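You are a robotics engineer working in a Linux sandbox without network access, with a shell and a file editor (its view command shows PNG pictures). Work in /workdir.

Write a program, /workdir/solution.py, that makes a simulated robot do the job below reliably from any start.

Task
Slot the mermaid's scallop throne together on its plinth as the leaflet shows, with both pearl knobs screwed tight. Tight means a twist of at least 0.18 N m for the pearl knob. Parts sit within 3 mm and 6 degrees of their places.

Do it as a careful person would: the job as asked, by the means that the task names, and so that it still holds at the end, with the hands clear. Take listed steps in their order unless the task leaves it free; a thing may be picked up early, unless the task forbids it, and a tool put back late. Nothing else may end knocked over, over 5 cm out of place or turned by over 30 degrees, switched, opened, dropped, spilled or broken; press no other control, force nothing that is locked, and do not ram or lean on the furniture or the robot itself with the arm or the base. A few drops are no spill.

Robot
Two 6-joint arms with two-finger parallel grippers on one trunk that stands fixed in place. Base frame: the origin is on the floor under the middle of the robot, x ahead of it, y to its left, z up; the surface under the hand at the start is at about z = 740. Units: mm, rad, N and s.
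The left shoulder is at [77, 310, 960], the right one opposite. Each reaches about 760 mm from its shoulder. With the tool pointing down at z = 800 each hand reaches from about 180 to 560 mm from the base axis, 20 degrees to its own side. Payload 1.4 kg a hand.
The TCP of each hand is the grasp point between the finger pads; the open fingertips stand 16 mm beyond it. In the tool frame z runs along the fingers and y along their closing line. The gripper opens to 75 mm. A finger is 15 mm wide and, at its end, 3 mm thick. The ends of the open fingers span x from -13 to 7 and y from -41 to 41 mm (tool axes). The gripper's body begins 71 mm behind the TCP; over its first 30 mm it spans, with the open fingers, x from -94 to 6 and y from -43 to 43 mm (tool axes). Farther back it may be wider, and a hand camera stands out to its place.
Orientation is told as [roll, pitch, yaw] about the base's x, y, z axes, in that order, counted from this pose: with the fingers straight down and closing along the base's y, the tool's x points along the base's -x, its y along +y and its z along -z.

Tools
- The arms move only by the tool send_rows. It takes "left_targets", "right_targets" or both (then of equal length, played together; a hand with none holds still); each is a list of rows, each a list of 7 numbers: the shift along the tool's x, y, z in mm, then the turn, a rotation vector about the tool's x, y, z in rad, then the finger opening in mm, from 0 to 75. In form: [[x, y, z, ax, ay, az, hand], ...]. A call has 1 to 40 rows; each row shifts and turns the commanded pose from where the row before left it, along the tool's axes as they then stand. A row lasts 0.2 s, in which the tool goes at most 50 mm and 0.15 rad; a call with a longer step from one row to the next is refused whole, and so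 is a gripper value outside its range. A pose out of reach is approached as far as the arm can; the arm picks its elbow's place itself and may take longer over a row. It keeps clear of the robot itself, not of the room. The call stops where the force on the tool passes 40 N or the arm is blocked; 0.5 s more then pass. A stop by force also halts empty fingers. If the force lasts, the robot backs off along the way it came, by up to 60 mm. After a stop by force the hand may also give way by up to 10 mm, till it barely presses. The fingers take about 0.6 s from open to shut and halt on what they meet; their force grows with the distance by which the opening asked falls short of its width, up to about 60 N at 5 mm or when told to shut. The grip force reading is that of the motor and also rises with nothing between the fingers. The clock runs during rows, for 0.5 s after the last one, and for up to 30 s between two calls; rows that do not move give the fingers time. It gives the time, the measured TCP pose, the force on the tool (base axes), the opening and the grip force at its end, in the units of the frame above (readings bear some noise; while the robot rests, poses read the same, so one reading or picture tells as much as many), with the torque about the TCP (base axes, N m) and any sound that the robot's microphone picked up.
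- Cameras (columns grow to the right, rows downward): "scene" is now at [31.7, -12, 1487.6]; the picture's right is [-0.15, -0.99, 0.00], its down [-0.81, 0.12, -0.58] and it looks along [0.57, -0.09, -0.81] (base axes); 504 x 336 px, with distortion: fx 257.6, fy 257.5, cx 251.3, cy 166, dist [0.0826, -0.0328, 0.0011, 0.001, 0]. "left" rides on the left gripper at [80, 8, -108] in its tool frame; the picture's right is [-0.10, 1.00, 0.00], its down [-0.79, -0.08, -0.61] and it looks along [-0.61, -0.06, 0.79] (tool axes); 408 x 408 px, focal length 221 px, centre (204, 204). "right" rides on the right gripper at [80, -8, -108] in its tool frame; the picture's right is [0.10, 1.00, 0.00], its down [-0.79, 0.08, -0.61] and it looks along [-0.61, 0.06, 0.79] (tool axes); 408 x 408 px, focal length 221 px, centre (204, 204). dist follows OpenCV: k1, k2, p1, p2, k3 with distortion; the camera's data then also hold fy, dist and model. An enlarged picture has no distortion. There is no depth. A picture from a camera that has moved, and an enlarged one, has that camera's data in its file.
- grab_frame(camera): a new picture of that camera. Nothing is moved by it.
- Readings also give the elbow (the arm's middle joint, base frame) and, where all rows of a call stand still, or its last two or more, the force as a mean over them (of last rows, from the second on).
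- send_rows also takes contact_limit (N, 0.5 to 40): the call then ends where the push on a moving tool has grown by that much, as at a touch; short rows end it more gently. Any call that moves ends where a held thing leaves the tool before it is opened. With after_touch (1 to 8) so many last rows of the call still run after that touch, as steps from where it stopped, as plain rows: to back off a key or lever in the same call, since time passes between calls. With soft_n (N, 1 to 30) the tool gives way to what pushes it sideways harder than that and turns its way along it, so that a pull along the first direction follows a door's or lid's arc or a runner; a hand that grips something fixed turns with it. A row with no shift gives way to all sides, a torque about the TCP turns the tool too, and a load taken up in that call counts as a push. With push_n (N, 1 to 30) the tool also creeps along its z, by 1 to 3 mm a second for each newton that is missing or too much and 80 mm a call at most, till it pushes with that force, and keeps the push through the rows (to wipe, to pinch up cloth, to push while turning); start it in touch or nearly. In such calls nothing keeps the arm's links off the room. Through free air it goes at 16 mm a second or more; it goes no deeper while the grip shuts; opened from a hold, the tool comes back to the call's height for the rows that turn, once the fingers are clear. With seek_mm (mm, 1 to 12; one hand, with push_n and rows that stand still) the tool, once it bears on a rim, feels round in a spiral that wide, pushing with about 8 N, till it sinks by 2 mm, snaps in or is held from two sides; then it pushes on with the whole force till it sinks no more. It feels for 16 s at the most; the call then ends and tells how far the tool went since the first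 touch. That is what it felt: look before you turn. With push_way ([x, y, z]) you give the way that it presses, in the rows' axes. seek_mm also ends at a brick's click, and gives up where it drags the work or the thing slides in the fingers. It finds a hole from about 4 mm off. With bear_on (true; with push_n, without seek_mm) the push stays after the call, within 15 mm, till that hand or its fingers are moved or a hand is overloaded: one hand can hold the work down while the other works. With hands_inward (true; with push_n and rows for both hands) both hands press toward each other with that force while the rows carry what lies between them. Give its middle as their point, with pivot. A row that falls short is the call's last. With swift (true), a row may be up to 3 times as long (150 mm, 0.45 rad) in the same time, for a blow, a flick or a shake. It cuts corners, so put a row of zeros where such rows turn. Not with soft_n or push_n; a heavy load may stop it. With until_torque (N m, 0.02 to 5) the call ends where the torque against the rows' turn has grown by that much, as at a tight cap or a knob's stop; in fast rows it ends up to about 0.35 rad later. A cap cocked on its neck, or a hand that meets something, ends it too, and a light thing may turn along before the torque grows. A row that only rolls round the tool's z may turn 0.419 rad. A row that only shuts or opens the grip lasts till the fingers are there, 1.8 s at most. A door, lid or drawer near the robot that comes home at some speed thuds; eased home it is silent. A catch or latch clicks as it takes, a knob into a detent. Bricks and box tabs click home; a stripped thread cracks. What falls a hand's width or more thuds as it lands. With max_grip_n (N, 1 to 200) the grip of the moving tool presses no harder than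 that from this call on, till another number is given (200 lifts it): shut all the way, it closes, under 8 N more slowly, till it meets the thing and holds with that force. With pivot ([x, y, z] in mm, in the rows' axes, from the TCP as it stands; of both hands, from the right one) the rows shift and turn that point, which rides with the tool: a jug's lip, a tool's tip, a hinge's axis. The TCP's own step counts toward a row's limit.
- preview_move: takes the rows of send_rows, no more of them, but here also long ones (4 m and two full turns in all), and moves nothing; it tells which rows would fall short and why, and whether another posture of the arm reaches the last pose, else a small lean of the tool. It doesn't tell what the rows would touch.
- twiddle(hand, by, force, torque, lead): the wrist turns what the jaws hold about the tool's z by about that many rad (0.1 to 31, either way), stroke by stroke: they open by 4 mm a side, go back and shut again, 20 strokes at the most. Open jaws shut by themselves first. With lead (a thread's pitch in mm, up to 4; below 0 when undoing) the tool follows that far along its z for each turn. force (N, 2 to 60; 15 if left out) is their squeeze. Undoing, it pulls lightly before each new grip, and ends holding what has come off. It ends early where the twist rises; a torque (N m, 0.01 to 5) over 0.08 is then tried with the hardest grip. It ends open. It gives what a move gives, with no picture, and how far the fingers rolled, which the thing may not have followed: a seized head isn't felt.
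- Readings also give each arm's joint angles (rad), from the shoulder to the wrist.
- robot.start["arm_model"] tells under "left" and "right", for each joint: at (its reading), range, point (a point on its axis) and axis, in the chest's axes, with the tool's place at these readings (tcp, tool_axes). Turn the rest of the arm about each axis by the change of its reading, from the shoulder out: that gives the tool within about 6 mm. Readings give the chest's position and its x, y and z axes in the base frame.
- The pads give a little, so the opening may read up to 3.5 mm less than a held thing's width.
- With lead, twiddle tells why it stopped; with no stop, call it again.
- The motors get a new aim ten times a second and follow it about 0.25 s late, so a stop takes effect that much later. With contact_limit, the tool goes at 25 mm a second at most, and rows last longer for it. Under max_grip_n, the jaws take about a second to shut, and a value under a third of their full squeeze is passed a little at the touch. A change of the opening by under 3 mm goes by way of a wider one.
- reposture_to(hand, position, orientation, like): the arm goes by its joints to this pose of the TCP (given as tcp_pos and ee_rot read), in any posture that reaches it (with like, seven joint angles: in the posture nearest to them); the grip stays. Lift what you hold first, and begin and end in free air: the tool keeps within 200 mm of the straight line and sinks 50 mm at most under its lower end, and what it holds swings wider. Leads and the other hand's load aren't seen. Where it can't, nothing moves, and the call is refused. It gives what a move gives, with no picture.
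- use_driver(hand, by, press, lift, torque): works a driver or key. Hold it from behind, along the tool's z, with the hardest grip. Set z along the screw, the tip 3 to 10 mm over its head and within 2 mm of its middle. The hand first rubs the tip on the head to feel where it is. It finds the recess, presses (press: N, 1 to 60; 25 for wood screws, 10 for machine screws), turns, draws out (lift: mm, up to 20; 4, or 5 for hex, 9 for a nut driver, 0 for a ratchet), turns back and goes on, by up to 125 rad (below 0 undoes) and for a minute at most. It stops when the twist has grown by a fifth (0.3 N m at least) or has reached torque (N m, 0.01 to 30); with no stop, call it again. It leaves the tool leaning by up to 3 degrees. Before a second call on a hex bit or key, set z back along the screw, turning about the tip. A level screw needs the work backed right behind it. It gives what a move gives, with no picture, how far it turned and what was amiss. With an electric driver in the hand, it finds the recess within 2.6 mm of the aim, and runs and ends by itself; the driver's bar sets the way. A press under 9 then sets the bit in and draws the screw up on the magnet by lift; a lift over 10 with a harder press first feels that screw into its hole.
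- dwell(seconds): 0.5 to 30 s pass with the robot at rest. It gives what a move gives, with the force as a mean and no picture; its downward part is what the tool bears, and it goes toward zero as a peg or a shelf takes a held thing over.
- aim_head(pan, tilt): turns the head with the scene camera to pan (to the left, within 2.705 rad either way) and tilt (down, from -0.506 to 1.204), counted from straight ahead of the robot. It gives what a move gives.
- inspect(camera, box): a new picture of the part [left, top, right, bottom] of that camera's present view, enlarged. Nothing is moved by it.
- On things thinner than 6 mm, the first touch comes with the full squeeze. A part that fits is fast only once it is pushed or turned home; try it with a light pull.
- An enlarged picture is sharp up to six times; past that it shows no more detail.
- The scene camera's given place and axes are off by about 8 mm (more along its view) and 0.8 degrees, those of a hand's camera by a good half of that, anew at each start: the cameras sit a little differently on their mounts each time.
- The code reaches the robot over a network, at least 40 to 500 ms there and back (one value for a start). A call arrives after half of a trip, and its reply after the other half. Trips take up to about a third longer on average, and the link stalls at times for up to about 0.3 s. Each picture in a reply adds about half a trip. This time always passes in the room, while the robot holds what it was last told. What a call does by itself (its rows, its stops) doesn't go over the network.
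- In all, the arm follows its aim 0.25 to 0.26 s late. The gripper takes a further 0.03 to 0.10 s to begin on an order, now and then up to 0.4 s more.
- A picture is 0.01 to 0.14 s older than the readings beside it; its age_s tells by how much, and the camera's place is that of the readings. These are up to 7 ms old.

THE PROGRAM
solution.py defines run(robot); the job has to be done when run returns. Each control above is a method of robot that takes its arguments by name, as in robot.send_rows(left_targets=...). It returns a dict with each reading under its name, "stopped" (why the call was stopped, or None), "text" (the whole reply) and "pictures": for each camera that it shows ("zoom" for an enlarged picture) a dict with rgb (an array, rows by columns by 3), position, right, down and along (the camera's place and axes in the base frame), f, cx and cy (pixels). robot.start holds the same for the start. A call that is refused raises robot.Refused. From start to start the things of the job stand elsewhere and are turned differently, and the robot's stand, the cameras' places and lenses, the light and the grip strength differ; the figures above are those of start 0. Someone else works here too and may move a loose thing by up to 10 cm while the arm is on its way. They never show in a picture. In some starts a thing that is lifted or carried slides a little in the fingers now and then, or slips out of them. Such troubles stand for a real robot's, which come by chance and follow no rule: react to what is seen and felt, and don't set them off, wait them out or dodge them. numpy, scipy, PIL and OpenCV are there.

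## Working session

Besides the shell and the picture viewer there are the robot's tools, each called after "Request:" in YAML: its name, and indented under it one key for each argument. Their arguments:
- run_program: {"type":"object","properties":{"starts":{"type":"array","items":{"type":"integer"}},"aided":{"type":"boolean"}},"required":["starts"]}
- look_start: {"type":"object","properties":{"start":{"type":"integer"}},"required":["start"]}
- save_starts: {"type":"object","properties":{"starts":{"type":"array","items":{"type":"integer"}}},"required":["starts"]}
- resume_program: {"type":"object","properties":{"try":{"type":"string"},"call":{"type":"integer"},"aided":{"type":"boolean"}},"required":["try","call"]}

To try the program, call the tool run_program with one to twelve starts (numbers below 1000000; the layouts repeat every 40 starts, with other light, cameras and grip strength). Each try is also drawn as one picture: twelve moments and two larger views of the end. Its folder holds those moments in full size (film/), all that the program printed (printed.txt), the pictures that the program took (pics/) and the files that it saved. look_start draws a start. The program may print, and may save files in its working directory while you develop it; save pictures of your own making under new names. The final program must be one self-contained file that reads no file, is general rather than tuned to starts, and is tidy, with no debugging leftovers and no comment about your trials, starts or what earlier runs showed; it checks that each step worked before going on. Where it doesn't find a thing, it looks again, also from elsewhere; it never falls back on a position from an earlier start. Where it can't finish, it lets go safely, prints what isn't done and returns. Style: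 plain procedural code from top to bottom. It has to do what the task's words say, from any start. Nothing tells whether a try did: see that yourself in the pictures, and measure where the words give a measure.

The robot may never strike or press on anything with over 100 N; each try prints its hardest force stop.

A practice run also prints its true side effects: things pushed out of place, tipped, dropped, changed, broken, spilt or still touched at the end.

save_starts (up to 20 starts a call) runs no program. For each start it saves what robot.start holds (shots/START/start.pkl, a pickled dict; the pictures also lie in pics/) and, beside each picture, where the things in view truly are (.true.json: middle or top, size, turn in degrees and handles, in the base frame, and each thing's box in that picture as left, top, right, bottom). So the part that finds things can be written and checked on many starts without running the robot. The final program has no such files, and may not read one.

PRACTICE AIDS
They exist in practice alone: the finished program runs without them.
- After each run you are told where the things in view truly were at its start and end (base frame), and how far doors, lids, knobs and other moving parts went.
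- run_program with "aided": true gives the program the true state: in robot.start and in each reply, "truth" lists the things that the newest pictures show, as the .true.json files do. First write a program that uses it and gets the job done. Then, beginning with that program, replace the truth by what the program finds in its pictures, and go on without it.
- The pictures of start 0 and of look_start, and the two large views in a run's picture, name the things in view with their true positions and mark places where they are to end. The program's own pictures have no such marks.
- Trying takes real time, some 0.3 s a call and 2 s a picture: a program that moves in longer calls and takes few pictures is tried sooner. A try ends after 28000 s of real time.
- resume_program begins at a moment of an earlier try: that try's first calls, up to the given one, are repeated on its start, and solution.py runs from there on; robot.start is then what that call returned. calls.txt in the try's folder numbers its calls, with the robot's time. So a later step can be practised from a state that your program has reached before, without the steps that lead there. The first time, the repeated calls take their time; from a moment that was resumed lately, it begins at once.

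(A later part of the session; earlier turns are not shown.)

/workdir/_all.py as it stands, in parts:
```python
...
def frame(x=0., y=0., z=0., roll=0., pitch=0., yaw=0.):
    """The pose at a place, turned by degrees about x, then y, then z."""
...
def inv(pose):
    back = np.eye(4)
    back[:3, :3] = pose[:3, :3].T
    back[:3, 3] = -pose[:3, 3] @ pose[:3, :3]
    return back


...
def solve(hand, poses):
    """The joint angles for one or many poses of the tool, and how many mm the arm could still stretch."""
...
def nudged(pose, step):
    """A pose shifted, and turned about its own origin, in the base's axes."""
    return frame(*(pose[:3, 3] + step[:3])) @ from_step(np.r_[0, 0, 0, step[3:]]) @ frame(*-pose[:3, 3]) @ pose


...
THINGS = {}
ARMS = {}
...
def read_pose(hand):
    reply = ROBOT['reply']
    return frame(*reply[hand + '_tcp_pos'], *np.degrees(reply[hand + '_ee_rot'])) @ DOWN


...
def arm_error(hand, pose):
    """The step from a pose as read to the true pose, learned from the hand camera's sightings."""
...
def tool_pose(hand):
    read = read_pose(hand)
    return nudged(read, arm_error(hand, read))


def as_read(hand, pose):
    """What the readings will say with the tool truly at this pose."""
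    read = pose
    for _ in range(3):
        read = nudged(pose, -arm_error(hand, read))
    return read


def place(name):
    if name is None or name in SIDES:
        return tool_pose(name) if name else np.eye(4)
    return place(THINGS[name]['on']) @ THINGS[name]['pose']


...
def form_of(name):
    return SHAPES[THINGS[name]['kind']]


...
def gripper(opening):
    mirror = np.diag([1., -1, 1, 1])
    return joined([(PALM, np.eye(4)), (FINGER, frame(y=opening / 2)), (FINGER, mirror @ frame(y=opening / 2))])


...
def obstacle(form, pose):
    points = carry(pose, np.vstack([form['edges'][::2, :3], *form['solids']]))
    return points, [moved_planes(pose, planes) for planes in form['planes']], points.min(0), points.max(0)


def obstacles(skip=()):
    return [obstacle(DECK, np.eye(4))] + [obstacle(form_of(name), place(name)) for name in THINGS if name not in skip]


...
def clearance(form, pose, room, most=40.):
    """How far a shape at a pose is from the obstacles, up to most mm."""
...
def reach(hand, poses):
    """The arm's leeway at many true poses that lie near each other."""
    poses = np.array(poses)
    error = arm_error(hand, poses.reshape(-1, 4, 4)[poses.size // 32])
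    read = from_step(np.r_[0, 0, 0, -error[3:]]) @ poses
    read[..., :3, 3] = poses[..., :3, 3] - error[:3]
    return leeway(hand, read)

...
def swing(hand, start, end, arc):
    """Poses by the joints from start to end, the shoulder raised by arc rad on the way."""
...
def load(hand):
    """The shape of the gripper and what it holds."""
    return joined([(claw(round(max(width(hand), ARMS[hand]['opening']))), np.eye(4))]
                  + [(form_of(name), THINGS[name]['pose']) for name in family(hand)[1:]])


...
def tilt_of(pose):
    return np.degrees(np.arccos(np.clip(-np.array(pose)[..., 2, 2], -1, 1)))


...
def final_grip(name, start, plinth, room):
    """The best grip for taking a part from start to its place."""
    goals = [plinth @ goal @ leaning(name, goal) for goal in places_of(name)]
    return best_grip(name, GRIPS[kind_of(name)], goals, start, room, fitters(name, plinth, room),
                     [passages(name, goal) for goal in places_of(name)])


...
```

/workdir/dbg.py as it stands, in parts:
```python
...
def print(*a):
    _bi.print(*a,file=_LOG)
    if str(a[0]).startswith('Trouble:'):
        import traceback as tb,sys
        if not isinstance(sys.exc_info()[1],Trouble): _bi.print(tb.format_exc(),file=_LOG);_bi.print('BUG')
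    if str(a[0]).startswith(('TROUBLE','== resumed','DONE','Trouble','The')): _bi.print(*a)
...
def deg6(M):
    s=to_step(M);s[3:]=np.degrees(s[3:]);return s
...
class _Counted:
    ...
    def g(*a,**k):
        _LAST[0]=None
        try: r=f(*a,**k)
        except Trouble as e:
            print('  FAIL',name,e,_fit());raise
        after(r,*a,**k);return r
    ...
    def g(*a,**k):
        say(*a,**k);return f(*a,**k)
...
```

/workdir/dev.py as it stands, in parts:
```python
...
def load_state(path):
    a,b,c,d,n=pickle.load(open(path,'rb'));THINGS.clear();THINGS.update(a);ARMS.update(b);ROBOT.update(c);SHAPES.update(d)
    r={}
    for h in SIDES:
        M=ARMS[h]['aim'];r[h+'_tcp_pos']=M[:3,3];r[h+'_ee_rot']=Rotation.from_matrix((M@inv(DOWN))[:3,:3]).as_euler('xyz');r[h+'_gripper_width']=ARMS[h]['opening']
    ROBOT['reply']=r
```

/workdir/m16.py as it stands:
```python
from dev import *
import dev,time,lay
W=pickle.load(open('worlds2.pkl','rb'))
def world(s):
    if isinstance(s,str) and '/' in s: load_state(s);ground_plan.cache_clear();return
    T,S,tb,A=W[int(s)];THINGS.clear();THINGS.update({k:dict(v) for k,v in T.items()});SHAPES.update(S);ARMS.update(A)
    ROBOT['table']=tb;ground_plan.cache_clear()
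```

View /workdir/runs/036_start46/film.png

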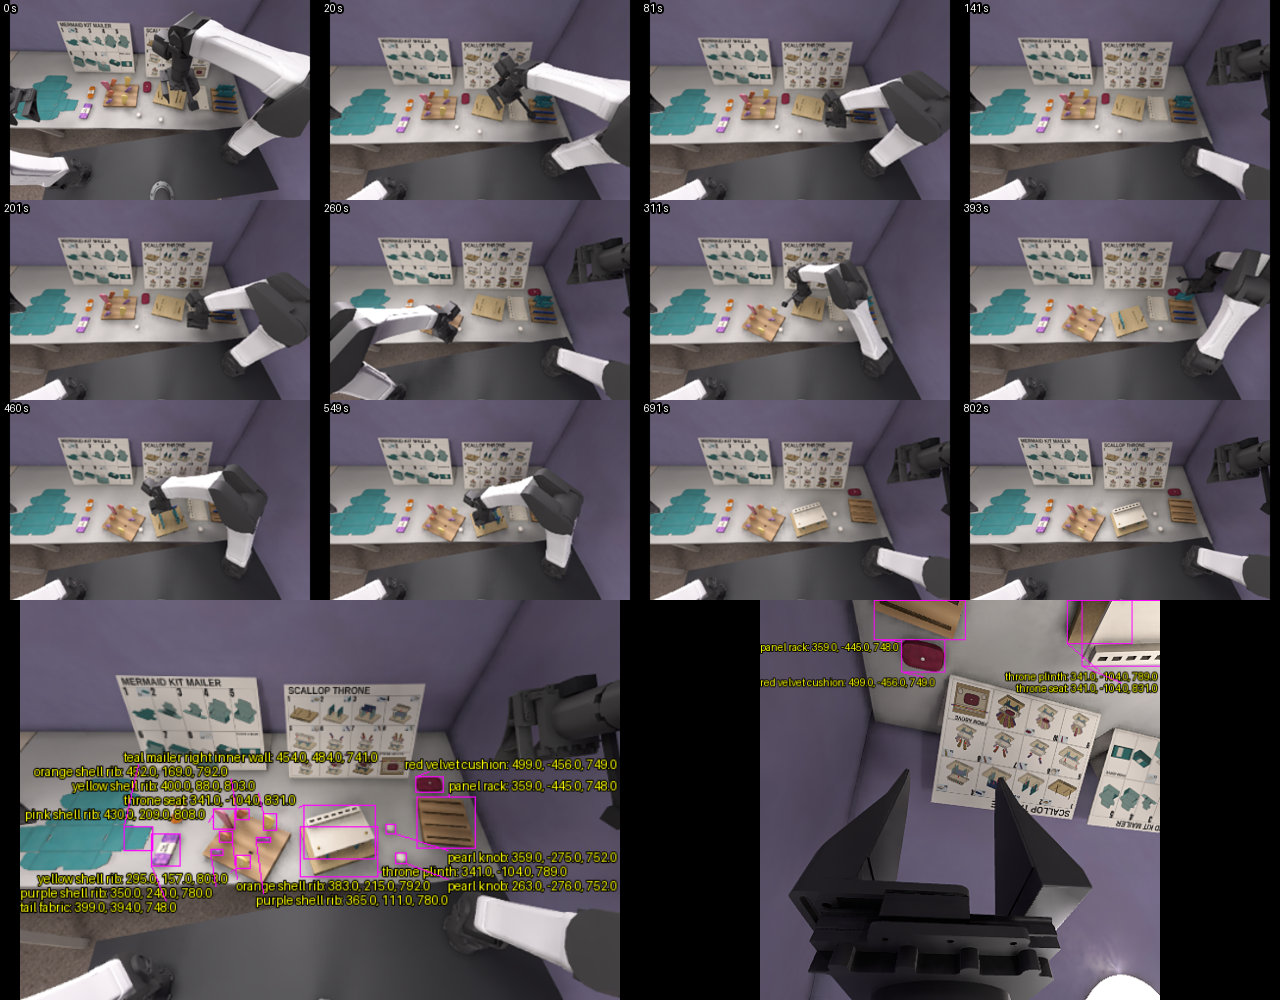

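```bash
cd /workdir && cat ov.py; python3 ov.py 036 start46 1 2 3 36 38 40 42 39 | head; grep -n "sight right True share \[\(75\|93\)\]" runs/036_start46/log.txt | head -3
```

```text
import sys,glob
from dev import *
r=glob.glob(f'/workdir/runs/{int(sys.argv[1]):03d}_*{sys.argv[2]}')[0] if sys.argv[2]!='-' else glob.glob(f'/workdir/runs/{int(sys.argv[1]):03d}_*')[0]
fs=[f for a in sys.argv[3:] for f in sorted(glob.glob(f'{r}/o{int(a):03d}_*.jpg'))]
show([np.array(Image.open(f)) for f in fs],cols=2 if len(fs)<=4 else 3)
14:    sight right True share [75] sd [0.7 0.7 2.7 0.3 0.5 0.1] err [-20.5 -14.8 -13.6] [ 4.4 -0.8 -1.5] 
29:    sight right True share [93] sd [0.5 1.1 3.  0.5 0.5 0.2] err [-21.4  -9.2 -26. ] [-3.4 -0.5 -0.8] 
212:    sight right True share [93] sd [0.1 0.  0.1 0.1 0.1 0. ] err [-18.6  -1.8  -1.5] [ 1.   0.6 -0.6] 
```

View /workdir/v/a.png

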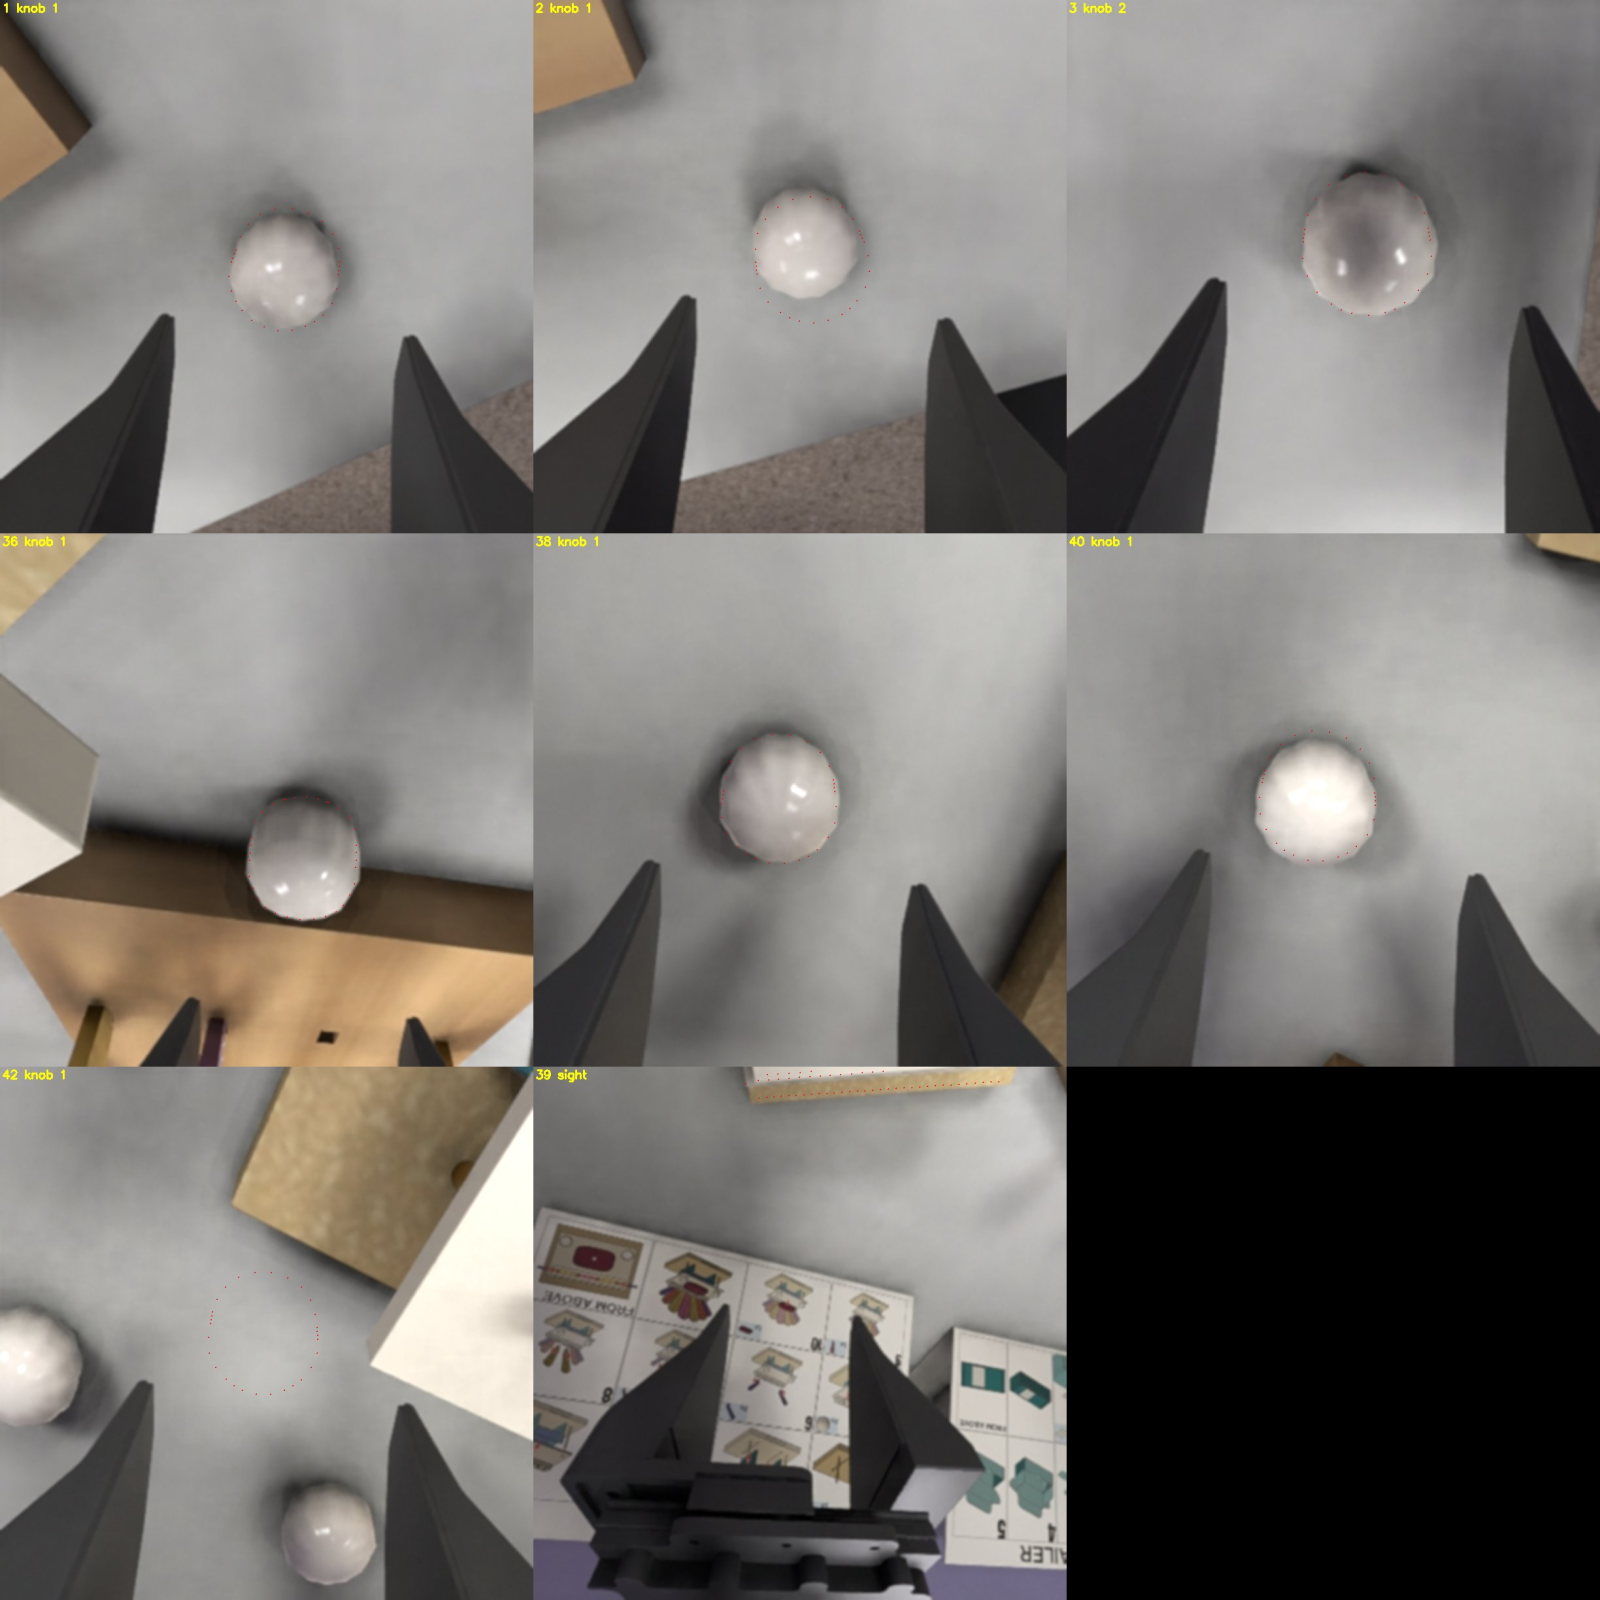

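```bash
cd /workdir && python3 - <<'E' | head -70
import re,glob,numpy as np
np.set_printoptions(precision=1,suppress=True,linewidth=200)
rows=[]
for f in sorted(glob.glob('runs/03[1-6]*/log.txt')):
    L=[]
    for l in open(f):
        m=re.match(r'\s+sight (\w+) (\w+) share \[\s*(\d+)\] sd \[([^\]]*)\] err \[([^\]]*)\] \[([^\]]*)\]',l)
        if m and m[2]=='True': L.append((m[1],int(m[3]),np.array(m[4].split(),float),np.array((m[5]+' '+m[6]).split(),float)))
    for h in ('left','right'):
        E=np.array([e for a,s,sd,e in L if a==h])
        for a,s,sd,e in L:
            if a==h: rows.append((f[5:16],h,s,sd,e-np.median(E,0)))
sd=np.array([r[3] for r in rows]);dv=np.array([r[4] for r in rows]);print(len(rows))
t=sd[:,:3].max(1);r=sd[:,3:].max(1)
for lo,hi in ((0,.25),(.25,.45),(.45,.75),(.75,1.05),(1.05,1.55),(1.55,9)):
    k=(t>=lo)&(t<hi);print('t',lo,hi,k.sum(),np.sqrt((dv[k]**2).mean(0)),abs(dv[k]).max(0))
for lo,hi in ((0,.15),(.15,.25),(.25,.35),(.35,.45),(.45,9)):
    k=(r>=lo)&(r<hi);print('r',lo,hi,k.sum(),np.sqrt((dv[k]**2).mean(0)),abs(dv[k]).max(0) if k.any() else '')
for x in rows:
    if x[3][:3].max()>1.2 or x[3][3:].max()>.35 or abs(x[4][2])>9: print(*x)
E
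```

```text
1295
t 0 0.25 921 [1.9 2.6 1.7 0.7 0.5 0.2] [ 9.8 12.4 10.6  3.5  2.4  1.2]
t 0.25 0.45 208 [2.2 2.8 2.6 0.8 0.5 0.4] [9.  9.4 9.8 2.8 1.6 1.8]
t 0.45 0.75 111 [2.3 2.9 4.2 0.9 0.7 0.6] [ 7.5 11.1 11.1  4.   3.5  2.2]
t 0.75 1.05 27 [2.1 3.3 4.  1.2 0.8 0.7] [4.8 8.2 8.9 2.6 2.3 1.7]
t 1.05 1.55 16 [3.6 4.1 2.3 1.1 1.  0.5] [9.1 7.8 7.1 2.1 1.5 1.9]
t 1.55 9 12 [3.8 7.8 8.4 2.6 1.3 0.3] [ 8.  19.7 24.6  5.4  2.5  0.7]
r 0 0.15 1010 [1.9 2.5 1.8 0.7 0.5 0.3] [ 9.8 12.4  9.8  3.4  2.4  1.8]
r 0.15 0.25 169 [2.5 3.1 3.  1.  0.6 0.4] [ 9.1  9.7 10.6  3.5  3.5  1.7]
r 0.25 0.35 69 [2.  3.5 4.2 1.  0.6 0.6] [ 8.  14.2 11.1  4.   1.8  2.2]
r 0.35 0.45 26 [2.4 4.4 3.8 1.1 0.8 0.4] [ 7.1 19.7  8.9  4.3  2.5  1. ]
r 0.45 9 21 [2.5 4.7 7.  2.  1.2 0.8] [ 5.6 10.8 24.6  5.4  2.3  1.9]
031_start0/ left 85 [0.7 0.4 0.6 0.4 0.4 0.3] [ 2.5  1.7 -3.8  0.6  0.1 -0.3]
031_start0/ left 81 [0.5 0.6 0.6 0.4 0.2 0.3] [ 0.5  0.6 -2.6  0.6  0.  -0.4]
031_start0/ left 78 [0.6 0.4 0.6 0.2 0.4 0.3] [ 2.5  3.6 -2.2 -0.2  0.5  0.1]
031_start0/ right 86 [0.2 0.4 1.6 0.2 0.4 0.1] [-2.  -0.5 -1.4 -0.1  0.6  0. ]
031_start0/ right 83 [0.1 0.1 0.3 0.2 0.1 0.1] [-1.3 -1.9  9.3 -0.9 -0.8  0. ]
031_start0/ right 91 [1.8 3.5 4.2 0.2 0.4 0.4] [ 4.7 -6.   1.1 -1.4 -1.2  0.1]
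031_start10 right 87 [0.5 0.3 0.4 0.3 0.4 0.2] [-0.3  1.5 -1.1  0.3  0.6  0.1]
031_start2/ left 84 [0.3 0.3 0.2 0.  0.1 0.1] [ 5.3  7.5 -9.8  1.2 -0.8 -0.6]
031_start2/ left 79 [0.7 0.3 0.6 0.3 0.3 0.3] [ 0.5  0.4 -9.6 -0.1  0.  -2.2]
031_start2/ left 68 [1.  0.5 0.9 0.5 0.6 0.4] [ 0.9  0.3 -7.8 -0.3  0.6 -1.7]
031_start2/ right 82 [0.4 0.3 2.1 0.3 0.4 0.1] [ 1.   1.8  2.6 -0.2 -0.5  0.3]
032_start0/ left 90 [0.3 0.3 0.8 0.4 0.5 0.3] [-0.7 -2.3  1.6 -1.7 -2.3 -0.2]
033_start42 left 83 [0.3 0.3 0.2 0.  0.1 0.1] [ 8.4  6.5 -9.7  1.2 -0.8 -0.6]
033_start42 left 80 [0.8 0.4 0.7 0.3 0.4 0.3] [ 2.1  0.3 -8.3  0.1  0.8 -1. ]
033_start42 left 81 [0.5 0.3 0.4 0.2 0.3 0.2] [  1.2   0.8 -11.1   0.2   0.9  -1.1]
033_start42 left 74 [0.8 0.5 0.7 0.4 0.4 0.3] [ 1.6  0.4 -8.9  0.1  0.7 -0.8]
033_start42 left 69 [1.  0.4 0.8 0.3 0.7 0.3] [ 3.9 -1.  -8.3 -0.1  1.5 -1.6]
033_start42 left 74 [0.7 0.3 0.5 0.2 0.3 0.2] [ 1.2 -0.3 -9.8 -0.1  0.8 -1. ]
033_start42 left 83 [0.5 0.3 0.4 0.2 0.2 0.2] [ 3.5  0.7 -9.3 -0.1  0.3 -1. ]
033_start42 left 75 [0.7 0.5 0.7 0.4 0.4 0.4] [ 0.9  0.  -8.1 -0.1  0.2 -0.7]
033_start42 left 77 [0.5 0.3 0.4 0.2 0.3 0.2] [  2.5   0.4 -10.2  -0.1   0.1  -1.1]
033_start42 right 81 [0.5 0.6 1.5 0.6 0.4 0.5] [ 1.8  3.9  1.1 -1.8  1.5 -0.8]
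033_start42 right 70 [0.7 0.2 0.3 0.4 0.2 0.1] [-1.   2.1  0.8 -0.5  1.3 -0.4]
033_start42 right 97 [0.9 0.4 1.5 0.2 0.2 0.1] [-3.3 -2.  -0.2 -0.1  1.5  0.4]
033_start43 left 87 [0.6 0.9 1.9 0.1 0.4 0.2] [ 7.1 19.7 -2.   4.3 -2.5  0.1]
033_start43 left 89 [0.2 0.3 0.7 0.5 0.6 0.3] [ 5.6 10.4 -0.   2.3 -1.2  0.1]
033_start43 right 95 [0.2 0.4 0.9 0.4 0.2 0.1] [-2.3 -0.2  0.5  0.8  1.   0. ]
033_start43 right 97 [0.7 1.1 2.  0.4 0.2 0.2] [-3.9  1.3  2.3  1.   1.   0.1]
033_start46 right 82 [0.5 0.7 2.4 0.2 0.4 0.1] [ 0.4 -5.1 -2.2 -1.6 -1.  -0.1]
033_start50 left 94 [0.4 0.7 0.7 0.4 0.2 0.2] [-3.4  0.   3.9 -0.1 -0.6  0.7]
033_start50 left 96 [0.2 0.2 0.7 0.5 0.5 0.2] [ 3.4 -7.9  3.7 -3.  -1.7  0.1]
033_start50 right 90 [0.4 0.4 0.6 0.4 0.4 0.3] [-0.9  0.4 -1.8  0.4 -0.3 -0.1]
033_start50 right 98 [0.8 2.2 2.3 0.2 0.2 0.3] [-8.  14.2  3.4  3.6 -0.4  0.5]
034_start49 left 89 [0.3 0.4 0.9 0.5 0.6 0.3] [ 1.8  1.   1.  -1.4 -1.4 -0.4]
034_start49 left 88 [0.4 0.4 0.8 0.3 0.5 0.3] [ 0.7  0.  -0.8 -0.7 -1.6 -0.2]
034_start49 right 94 [2.9 1.2 2.6 0.2 0.2 0.3] [-1.8  4.8  5.5  2.2 -0.7  0.5]
034_start56 left 81 [0.7 0.4 0.7 0.2 0.4 0.2] [-0.1  1.3 -4.4  0.2  0.2 -0.4]
034_start56 left 76 [0.8 0.3 0.7 0.2 0.4 0.2] [ 0.8  0.7 -4.8  0.7  0.6 -0.3]
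034_start56 left 94 [0.2 0.2 0.6 0.5 0.5 0.2] [  1.1 -10.8   1.   -2.5   1.    0. ]
034_start56 right 71 [0.4 1.3 1.4 0.2 0.1 0.2] [-9.1 -4.6 -0.4 -0.4 -1.4  0.1]
034_start59 left 84 [1.  0.4 1.1 0.1 0.7 0.2] [ 4.5  5.7 -3.1  0.9 -1.3  0.3]
034_start59 left 84 [0.7 0.4 0.7 0.4 0.3 0.3] [ 1.4  2.  -4.7  0.8 -0.4 -0.2]
034_start59 left 91 [0.3 0.4 0.8 0.4 0.5 0.3] [-1.5 -8.2  0.8 -1.7  0.6  0.3]
034_start59 left 86 [0.3 0.4 0.8 0.5 0.5 0.3] [-4.8 -2.1 -0.4 -2.6 -0.4 -0.7]
034_start59 left 91 [0.3 0.4 0.7 0.3 0.4 0.3] [-2.6 -2.9  0.4 -1.5 -0.1 -0.2]
034_start59 right 95 [0.5 1.2 1.9 0.2 0.2 0.1] [-3.3  3.   4.7  1.6 -1.1  0.1]
035_start56 right 59 [0.4 1.4 1.2 0.2 0.2 0.2] [-6.9 -3.  -0.6 -2.1  0.5  0.2]
036_start42 left 82 [0.8 0.4 0.7 0.5 0.4 0.4] [ 2.8  2.5 -5.5  1.3  0.3 -0.5]
036_start42 left 65 [0.9 0.5 0.8 0.5 0.4 0.4] [-0.4 -2.  -4.   2.4  0.  -1. ]
036_start42 left 72 [1.3 0.6 1.2 0.4 0.7 0.5] [ 2.3  1.7 -7.1  0.2  0.8 -1.9]
036_start42 left 79 [1.1 0.6 1.1 0.4 0.7 0.4] [ 2.   2.  -3.2  1.1  0.4 -0.3]
036_start42 left 92 [0.1 0.1 0.2 0.2 0.2 0.1] [ 4.2 -9.7 10.6 -3.5 -0.6  0.5]
036_start42 right 95 [0.3 0.3 1.1 0.6 0.3 0.1] [-0.6  1.6  0.1  0.3 -0.1 -0.1]
036_start42 right 97 [0.3 1.3 1.6 0.2 0.2 0.2] [-0.5 -3.2  0.4 -0.4  1.3  0.4]
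036_start46 right 75 [0.7 0.7 2.7 0.3 0.5 0.1] [ -0.3  -5.7 -12.2   5.4  -2.   -0.7]
036_start46 right 93 [0.5 1.1 3.  0.5 0.5 0.2] [ -1.2  -0.1 -24.6  -2.4  -1.7   0. ]
036_start46 right 92 [0.8 0.5 1.3 0.4 0.2 0.1] [ 1.7 -3.4  1.3 -0.8 -0.2 -0.2]
036_start46 right 78 [0.4 0.3 0.2 0.2 0.4 0.2] [ 0.4  0.8 -1.1  0.6  0.1 -0.1]
```

```bash
cd /workdir && cat > t17.py <<'E'
from m25 import *
load_state('runs/036_start57/state_02.pkl')
name='panel 1';opt=final_grip(name,place(name),place('plinth'),obstacles([name]));_,hand,g,t=opt
ARMS[hand]['opening']=20
rise=np.vstack(form_of(name)['solids'])[:,2].max()-g[2,3]+42
pose=frame(z=rise)@place(name)@g
print(hand,deg6(pose),reach(hand,[pose]),deg6(ARMS[hand]['aim']))
for n in THINGS:
    if THINGS[n]['on'] is None: print(n,deg6(place(n)),[round(clearance(load(hand),p,[obstacle(form_of(n),place(n))],200)) for p in (pose,tool_pose(hand))])
print(solve(hand,as_read(hand,pose)),solve(hand,ARMS[hand]['aim']))
for arc in (0,.15,.3,.5):
    m=swing(hand,ARMS[hand]['aim'],as_read(hand,pose),arc);print(arc,[(round(clearance(load(hand),nudged(a,arm_error(hand,a)),obstacles(['wall']))),round(clearance(load(hand),nudged(a,arm_error(hand,a)),[obstacle(form_of('wall'),place('wall'))]))) for a in m])
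E
python3 t17.py | head -40
```

```text
right [ 390.98 -399.44  860.    -97.38  151.38    0.  ] [73.94] [ 258.29 -385.05 1133.24   -0.34  143.43    1.07]
plinth [332.71 -11.99 740.     0.     0.   -65.05] [160, 200]
seat [ 282.01 -218.85  740.      0.      0.     -3.88] [103, 200]
plate rack [ 371.87 -390.73  740.     -0.     -0.   -114.5 ] [88, 200]
rib rack [413.99 247.89 740.    -0.    -0.   -99.73] [200, 200]
knob 1 [240.09 142.47 740.     0.     0.    -0.39] [200, 200]
knob 2 [ 241.26 -339.77  740.      0.      0.     30.33] [148, 200]
cushion [456.71  81.36 740.     0.     0.    -5.84] [200, 200]
wall [ -71.33 -433.22  740.     -0.     -0.    -99.35] [16, 46]
clutter 0 [  0.   0. 740.   0.   0.   0.] [200, 200]
clutter 1 [  0.   0. 740.   0.   0.   0.] [200, 200]
clutter 2 [  0.   0. 740.   0.   0.   0.] [200, 200]
leaflet 3 [549.15 -87.73 740.     0.     0.   170.92] [200, 200]
leaflet 4 [513.39 -77.03 740.     0.     0.   171.47] [58, 200]
(array([-0.16,  0.38,  1.85,  0.89,  1.54, -1.3 ]), np.float64(158.88027615691936)) (array([-0.58, -0.39,  1.55,  1.43,  1.23, -0.48]), np.float64(107.20903263288835))
0 [(40, 40), (40, 40), (40, 39), (40, 35), (40, 24), (40, 12), (40, 2), (40, -5), (40, -7), (40, -6), (40, -1), (40, 4), (40, 8), (36, 12), (30, 14), (26, 16)]
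0.15 [(40, 40), (40, 40), (40, 40), (40, 40), (40, 36), (40, 24), (40, 12), (40, 3), (40, -2), (40, -3), (40, 0), (40, 4), (40, 9), (40, 12), (40, 14), (26, 16)]
0.3 [(40, 40), (40, 40), (40, 40), (40, 40), (40, 40), (40, 38), (40, 27), (40, 17), (40, 8), (40, 3), (40, 1), (40, 3), (40, 6), (40, 10), (40, 12), (40, 14), (26, 16)]
0.5 [(40, 40), (40, 40), (40, 40), (40, 40), (40, 40), (40, 40), (40, 40), (40, 40), (40, 33), (40, 23), (40, 15), (40, 10), (40, 6), (40, 6), (40, 7), (40, 9), (40, 11), (40, 13), (40, 15), (26, 16)]
```

View /workdir/runs/036_start57/chart7.jpg

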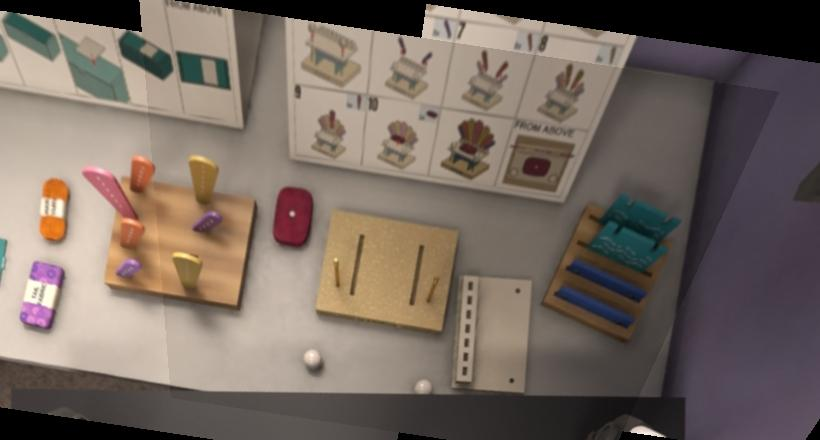

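```bash
cd /workdir && cat m17.py; grep -n "STEP 2[01]" runs/036_start48/log.txt; sed -n '/STEP 21/,$p' runs/036_start48/log.txt | sed 's/ sd \[[^]]*\]//; s/  */ /g; s/\[ /[/g' | cut -c1-170 | grep -v " bring\|travel\|spot" | head -60; grep "PLAN\|DRAG\|dragged" runs/036_start48/log.txt
```

```text
from m16 import *
import dev
def fake_take(hand,name,g): print('   take',hand,name,round(float(tilt_of(g))),end='')
def fake_down(hand,name): goal=THINGS[name]['spot'];print(' ->',goal[:2,3],round(heading(goal)));put(name,goal,None)
dev.take=fake_take;dev.set_down=fake_down
import sys
for s in sys.argv[1:]:
    world(s);t=time.time();ROBOT['rack home']=home=place('rib rack')
    g=nearer_plate_rack()
    if gap(g,place('plate rack'))[0]>1: print('   plate rack',(g-place('plate rack'))[:2,3],gap(g,place('plate rack')));put('plate rack',g,None)
    P,R=plan_places();print(s,P[:2,3],round(heading(P)),R[:2,3]-home[:2,3],round(heading(R)-heading(home)))
    def st():
      for n in KNOBS+('cushion',):
        try: stow(n,P,R)
        except Trouble as e: print('  !!',e)
    st()
    def fake_drag(n,p,h,g):
        e=p(6)[-1];o=best_grip(h,g,[e@inv(place(n))@place(h)],room=obstacles([h]));print('   drag',n,o and (round(o[0]),o[1],round(float(tilt_of(o[2])))),end='')
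        if n=='plinth': e=tow_path(place(n),P,POSTS[int(g[0][0,3]>0)],6)[-1]
        else: e=R
        print(e[:2,3],round(heading(e)));put(n,e,None)
    dev.drag=fake_drag
    draw_rack('rib rack',R,'yellow 2');draw_plinth(P);P=place('plinth');R=place('rib rack')
    print('   dragged');st();out=[]
    for n in PLACES:
        if n in IN_RIB_RACK and n!='pink 1':
            dev.draw_rack=lambda n_,g,*a,**k:(print('   READY',n,(g-place(n_))[:2,3],round(heading(g)-heading(place(n_)))),put(n_,g,None));ready_rack(n)
        if n=='pink 1': g,b=rack_move([n],homes(),home_costs);print('   home',np.round(gap(home,g)),b,(best_grip(n,HANDLES[n],[g@IN_RIB_RACK[n]]) or [0,0])[:2]);put('rib rack',g,None)
        o=final_grip(n,place(n),P,obstacles([n]))
        if not o or o[0]<18: out.append((n,)+((round(o[0]),o[1][0],round(float(tilt_of(o[2])))) if o else ('NONE',)))
        put(n,P@PLACES[n][0],'plinth')
    print('  ',' '.join(','.join(map(str,o)) for o in out),round(time.time()-t))
692:STEP 20 fit yellow 2
767:STEP 21 fit pink 1
STEP 21 fit pink 1
DRAG [1402s #786] rib rack from [417.6 75.2] -130 to [475.7 52.7] -146
 sight left True share [92] err [-9.4 -13.5 -1.7] [-3. -2.3 -1.7] 
 remeasure pink 1 True share [27 88] [0.5 -0.4 -0.1 1.1 -4.5 0.5] o81
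 at grip [1433s #794] [0.5 0.1 0.7 0.1 0.2 0.2]
 dragged [1450s #803] [466.8 57.1] -145 o82
Trouble: no hand can fit the pink 1
LOOK [1450s #803]
== state trouble803 [1450s #803] real 2634
 sight left True share [82] err [-9.5 -13. 0.4] [-2.9 -3. -2.1] 
DRAG [1462s #811] rib rack from [466.8 57.2] -145 to [472.4 59.1] -138
 sight left True share [91] err [-11.5 -12.1 0.6] [-2.7 -2.7 -1.9] 
 remeasure pink 1 True share [66 50] [-0.6 -0.2 -0.1 2.5 -0. 0.1] o83
 >> 820 send_rows stopped in row 4 (left hand): the arm was blocked (hand on something outside); the commanded pose is now the measured one ['stops so far: 1', 'stopped i
 >> 821 send_rows None ['stops so far: 1']
 FAIL approach the fingers do not get round the pink 1 share [66 50]
 FAIL drag the fingers do not get round the pink 1 share [66 50]
Trouble: the fingers do not get round the pink 1
LOOK [1494s #821]
== state trouble821 [1494s #821] real 2700
 >> 822 send_rows None ['stops so far: 1']
 >> 823 send_rows None ['stops so far: 1']
 >> 824 send_rows None ['stops so far: 1']
 >> 825 send_rows None ['stops so far: 1']
 >> 826 send_rows None ['stops so far: 1']
 >> 830 send_rows None ['stops so far: 1']
 sight left True share [73] err [-9. -13.8 0.6] [-2.9 -2.9 -2.1] 
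 >> 832 send_rows None ['stops so far: 1']
DRAG [1516s #832] rib rack from [466.2 56.3] -145 to [472.8 59.6] -138
 >> 833 send_rows None ['stops so far: 1']
 sight left True share [88] err [-12.3 -13.3 1.3] [-2.2 -2.4 -1.9] 
 remeasure pink 1 True share [61 78] [-1.7 2.3 -0. -2.2 2.9 -0.3] o84
 >> 836 send_rows None ['stops so far: 1']
 >> 837 send_rows None ['stops so far: 1']
 >> 838 send_rows None ['stops so far: 1']
 >> 839 send_rows None ['stops so far: 1']
 >> 840 send_rows None ['stops so far: 1']
 >> 841 send_rows None ['stops so far: 1']
 at grip [1544s #841] [-1.5 -0.2 2.1 0. 0.1 0.1]
 >> 842 send_rows None ['stops so far: 1']
 >> 843 send_rows None ['stops so far: 1']
 >> 844 send_rows None ['stops so far: 1']
 >> 845 send_rows None ['stops so far: 1']
 >> 846 send_rows None ['stops so far: 1']
 >> 847 send_rows None ['stops so far: 1']
 >> 848 send_rows None ['stops so far: 1']
 >> 849 send_rows None ['stops so far: 1']
 dragged [1560s #850] [469.4 60.8] -143 o85
Trouble: no hand can fit the pink 1
LOOK [1560s #850]
== state trouble850 [1560s #850] real 2799
 >> 851 send_rows None ['stops so far: 1']
 >> 852 send_rows None ['stops so far: 1']
 >> 856 send_rows None ['stops so far: 1']
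 sight left True share [82] err [-9.7 -12.7 -0.2] [-3. -3. -2.2] 
 >> 858 send_rows None ['stops so far: 1']
Trouble: no hand can fit the pink 1
LOOK [1573s #858]
== state trouble858 [1573s #858] real 2831
 >> 859 send_rows None ['stops so far: 1']
PLAN [ 350. -204.] -90.0 [-90.   0.] -128.85969644857173
DRAG [112s #43] rib rack from [506.1  70.3] -117 to [410.5  70.3] -134
   dragged [142s #60] [417.6  75.2] -130 o4
DRAG [142s #60] plinth from [ 462.7 -230.2] -85 to [ 350. -204.] -90
   dragged [174s #75] [ 377.1 -185.8] -65 o5
DRAG [174s #75] plinth from [ 377.1 -185.8] -65 to [ 350. -204.] -90
   dragged [204s #93] [ 337.3 -200.3] -82 o6
DRAG [204s #93] plinth from [ 337.3 -200.3] -82 to [ 350. -204.] -90
   dragged [230s #109] [ 353.2 -205. ] -90 o7
DRAG [1402s #786] rib rack from [417.6  75.2] -130 to [475.7  52.7] -146
   dragged [1450s #803] [466.8  57.1] -145 o82
DRAG [1462s #811] rib rack from [466.8  57.2] -145 to [472.4  59.1] -138
DRAG [1516s #832] rib rack from [466.2  56.3] -145 to [472.8  59.6] -138
   dragged [1560s #850] [469.4  60.8] -143 o85
```

View /workdir/runs/036_start48/film.png

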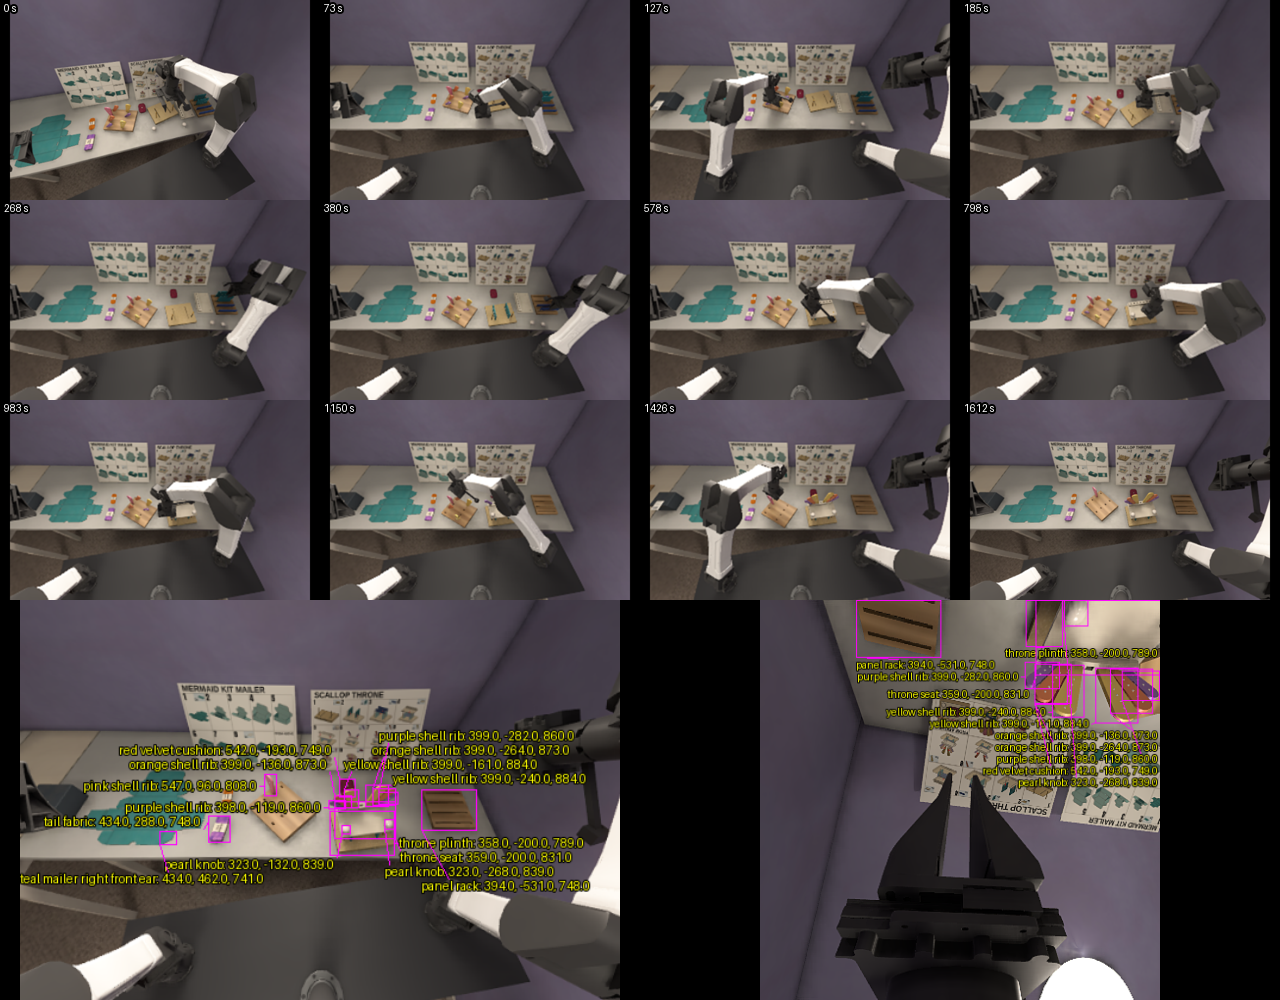

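```bash
cd /workdir && python3 ov.py 036 start48 81 83 84; grep -n ">> 820" runs/036_start48/log.txt | cut -c1-600; sed -n '/^81[5-9]\|^82[0-2]/p' runs/036_start48/calls.txt | cut -c1-200; cat > t18.py <<'E'
from m25 import *
load_state('runs/036_start48/state_trouble821.pkl')
h='left';T=tool_pose(h);print(deg6(inv(place('pink 1'))@T),tilt_of(T),solve(h,read_pose(h)))
for n in THINGS:
    c=clearance(gripper(20),T,[obstacle(form_of(n),place(n))],200)
    if c<60: print(n,round(c))
E
python3 t18.py; grep -n -B12 -A3 "^Trouble" runs/036_start42/log.txt | sed 's/ sd \[[^]]*\]//; s/  */ /g; s/\[ /[/g' | cut -c1-150 | grep -v "spot\|travel" | head -70
```

```text
788:   >> 820 send_rows stopped in row 4 (left hand): the arm was blocked (hand on something outside); the commanded pose is now the measured one ['stops so far: 1', 'stopped in row 4 (left hand): the arm was blocked (hand on something outside); the commanded pose is now the measured one']
815 1483.9 s send_rows
816 1484.7 s send_rows
817 1485.5 s send_rows
818 1488.6 s send_rows
819 1490.0 s send_rows
820 1492.0 s send_rows
821 1493.8 s send_rows
822 1494.7 s send_rows
[ -14.01    7.38   67.97    0.29 -161.6    -2.45] 14.753033485592386 (array([ 0.5 ,  1.02,  0.97,  1.03,  1.77, -1.99]), np.float64(33.61237098186996))
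rib rack 43
pink 1 -1
7- sight left True share [89] err [13.8 15.8 -5.1] [-1.1 3.8 1.7] 
9-== state setup [35s #13] real 61
10-STEP 0 arrange
11-PLAN [434. -24.] -80.0 [-120. 45.] -98.73838145847914
12-TAKE [35s #13] knob 1 right tilt 15 reach [35.1]
14- sight right True share [95] err [13.9 12.5 -4.7] [-1.2 -2.6 1.9] 
15- remeasure knob 1 False share [15] sd [0. 0. 0. 0. 0. 0.] o1
16- FAIL approach the knob 1 is not where it was share [15]
17- FAIL take the knob 1 is not where it was share [15]
18:Trouble: the knob 1 is not where it was
19-LOOK [53s #16]
20-== state trouble16 [53s #16] real 103
--
317- bring 313 F [0. 0. 0.] want [0. -3.3 39.9] miss [0.3 1.6 3. ] ang [8.2 -0.2 -0.3] lag [-1. 2.4 6.7]
318- bring 314 F [0. 0. 0.] want [0. -3.3 30.9] miss [0.8 -1. 2.4] ang [8. -0.1 -0.1] lag [-0.2 3.4 4.3]
320- sight right False share [99] err [16.2 11.6 -2.1] [-1.5 -2.6 1.4] o42
321- in_hand seat [86.] [0. -0. -0. -0.1 -0. -0. ] o43
322- gauged [602s #316] [0.4 -4.2 33.5] [8.4 -0.2 -0.1]
323- bring 317 F [0. 0. 0.] want [-0. -3.3 26.9] miss [-0.4 0.7 4.2] ang [8.6 0.2 0.1] lag [-0.6 2.9 -0.5]
324- bring 318 F [0. 0. 0.] want [-0. -3.3 25.4] miss [-1.5 0.7 -0.6] ang [8.1 0.2 0.2] lag [-1. 1.3 0.1]
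325- bring 319 F [0. 0. -2.] want [-0. -38. 17.] miss [1.1 -0.3 -1.5] ang [7.8 -0.2 0. ] lag [-2.3 -1.2 -5.1]
326- bring 320 F [0.8 2.5 -2. ] want [-0. -35. 16.] miss [3.4 3.8 -5.5] ang [8.2 -0.5 -0.3] lag [13.7 -0.3 4.3]
327- bring 321 F [0. 0.5 -2. ] want [-0. -35. 9.] miss [0.4 4.1 0.7] ang [0.7 -0. -0.3] lag [-0.7 -0.6 -7.2]
328- bring 322 F [0. 0. 0.] want [0.6 4.1 10.1] miss [0.3 -0.1 0.8] ang [0.5 0.2 -0.4] lag [-1.1 1.7 -0.6]
329:Trouble: the seat does not go in
330-LOOK [616s #323]
331-== state trouble323 [616s #323] real 1092
--
956- bring 984 F [-2. -1.2 -2. ] want [-6.4 -3.4 -4. ] miss [-0.6 -2.2 -3.9] ang [7.1 -5.1 0.5] lag [-14.9 24.1 -24.5]
957- bring 985 F [-1. -1. -3.] want [-6.4 -3.4 -7. ] miss [-0.2 -2.2 -6. ] ang [-0.4 -0.3 0. ] lag [-12. 17.9 -18.2]
958- wiggled [1.4 -2.4 0.1 -0.8 -0.8 -0.1]
960- sight left True share [71] err [16. 19.4 -6.9] [1.6 3.6 1.3] 
961- in_hand pink 1 [72. 96.] [1.2 -0.1 -1.4 0.7 -0.1 0.4] o111
962- gauged [1806s #988] [-0.4 -1.3 1.2] [-0.8 -1.2 -0.9]
963- bring 989 F [0. 0. 0.] want [-0.4 -1.3 1.2] miss [-1.2 2.4 1.4] ang [-0.6 -1.5 -0.6] lag [1.7 3.1 -4.5]
965- sight left True share [74] err [13.9 19.4 -7.4] [1.8 4. 1.3] 
966- remeasure pink 1 True share [72 96] [-0. -2.3 1.7 -0.6 0.2 -1.1] o112
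967-PLACED [1814s #993] pink 1 [-0. -2.3 1.7] [-0.6 0.2 -1.1] 
968:Trouble: the pink 1 is not quite in its place
969-LOOK [1814s #993]
970-== state trouble993 [1814s #993] real 3401
--
1024- gauged [1897s #1045] [-0.3 -0.8 0.9] [-0.4 -0.4 -0.2]
1025- bring 1046 F [0. 0. 0.] want [-0.3 -0.8 0.9] miss [-2.5 -0.3 1.3] ang [0. 0. 0.] lag [-3.9 2.5 -3.4]
1027- sight right True share [76] err [16.7 13.8 -0.4] [-1.2 -3.5 1.2] 
1028- remeasure pink 1 True share [81 97] [-0.4 -0.7 1.2 -0. 0.1 -0.3] o119
1029-PLACED [1904s #1050] pink 1 [-0.4 -0.7 1.2] [-0. 0.1 -0.3] 
1030-== state 22 [1904s #1050] real 3609
1031-STEP 22 fit cushion
1032-TAKE [1904s #1050] cushion right tilt 15 reach [57.6]
1034- FAIL approach the right arm has no clear way -
1035- FAIL take the right arm has no clear way -
1036:Trouble: the right arm has no clear way
1037-LOOK [1904s #1050]
1038-== state trouble1050 [1904s #1050] real 3611
```

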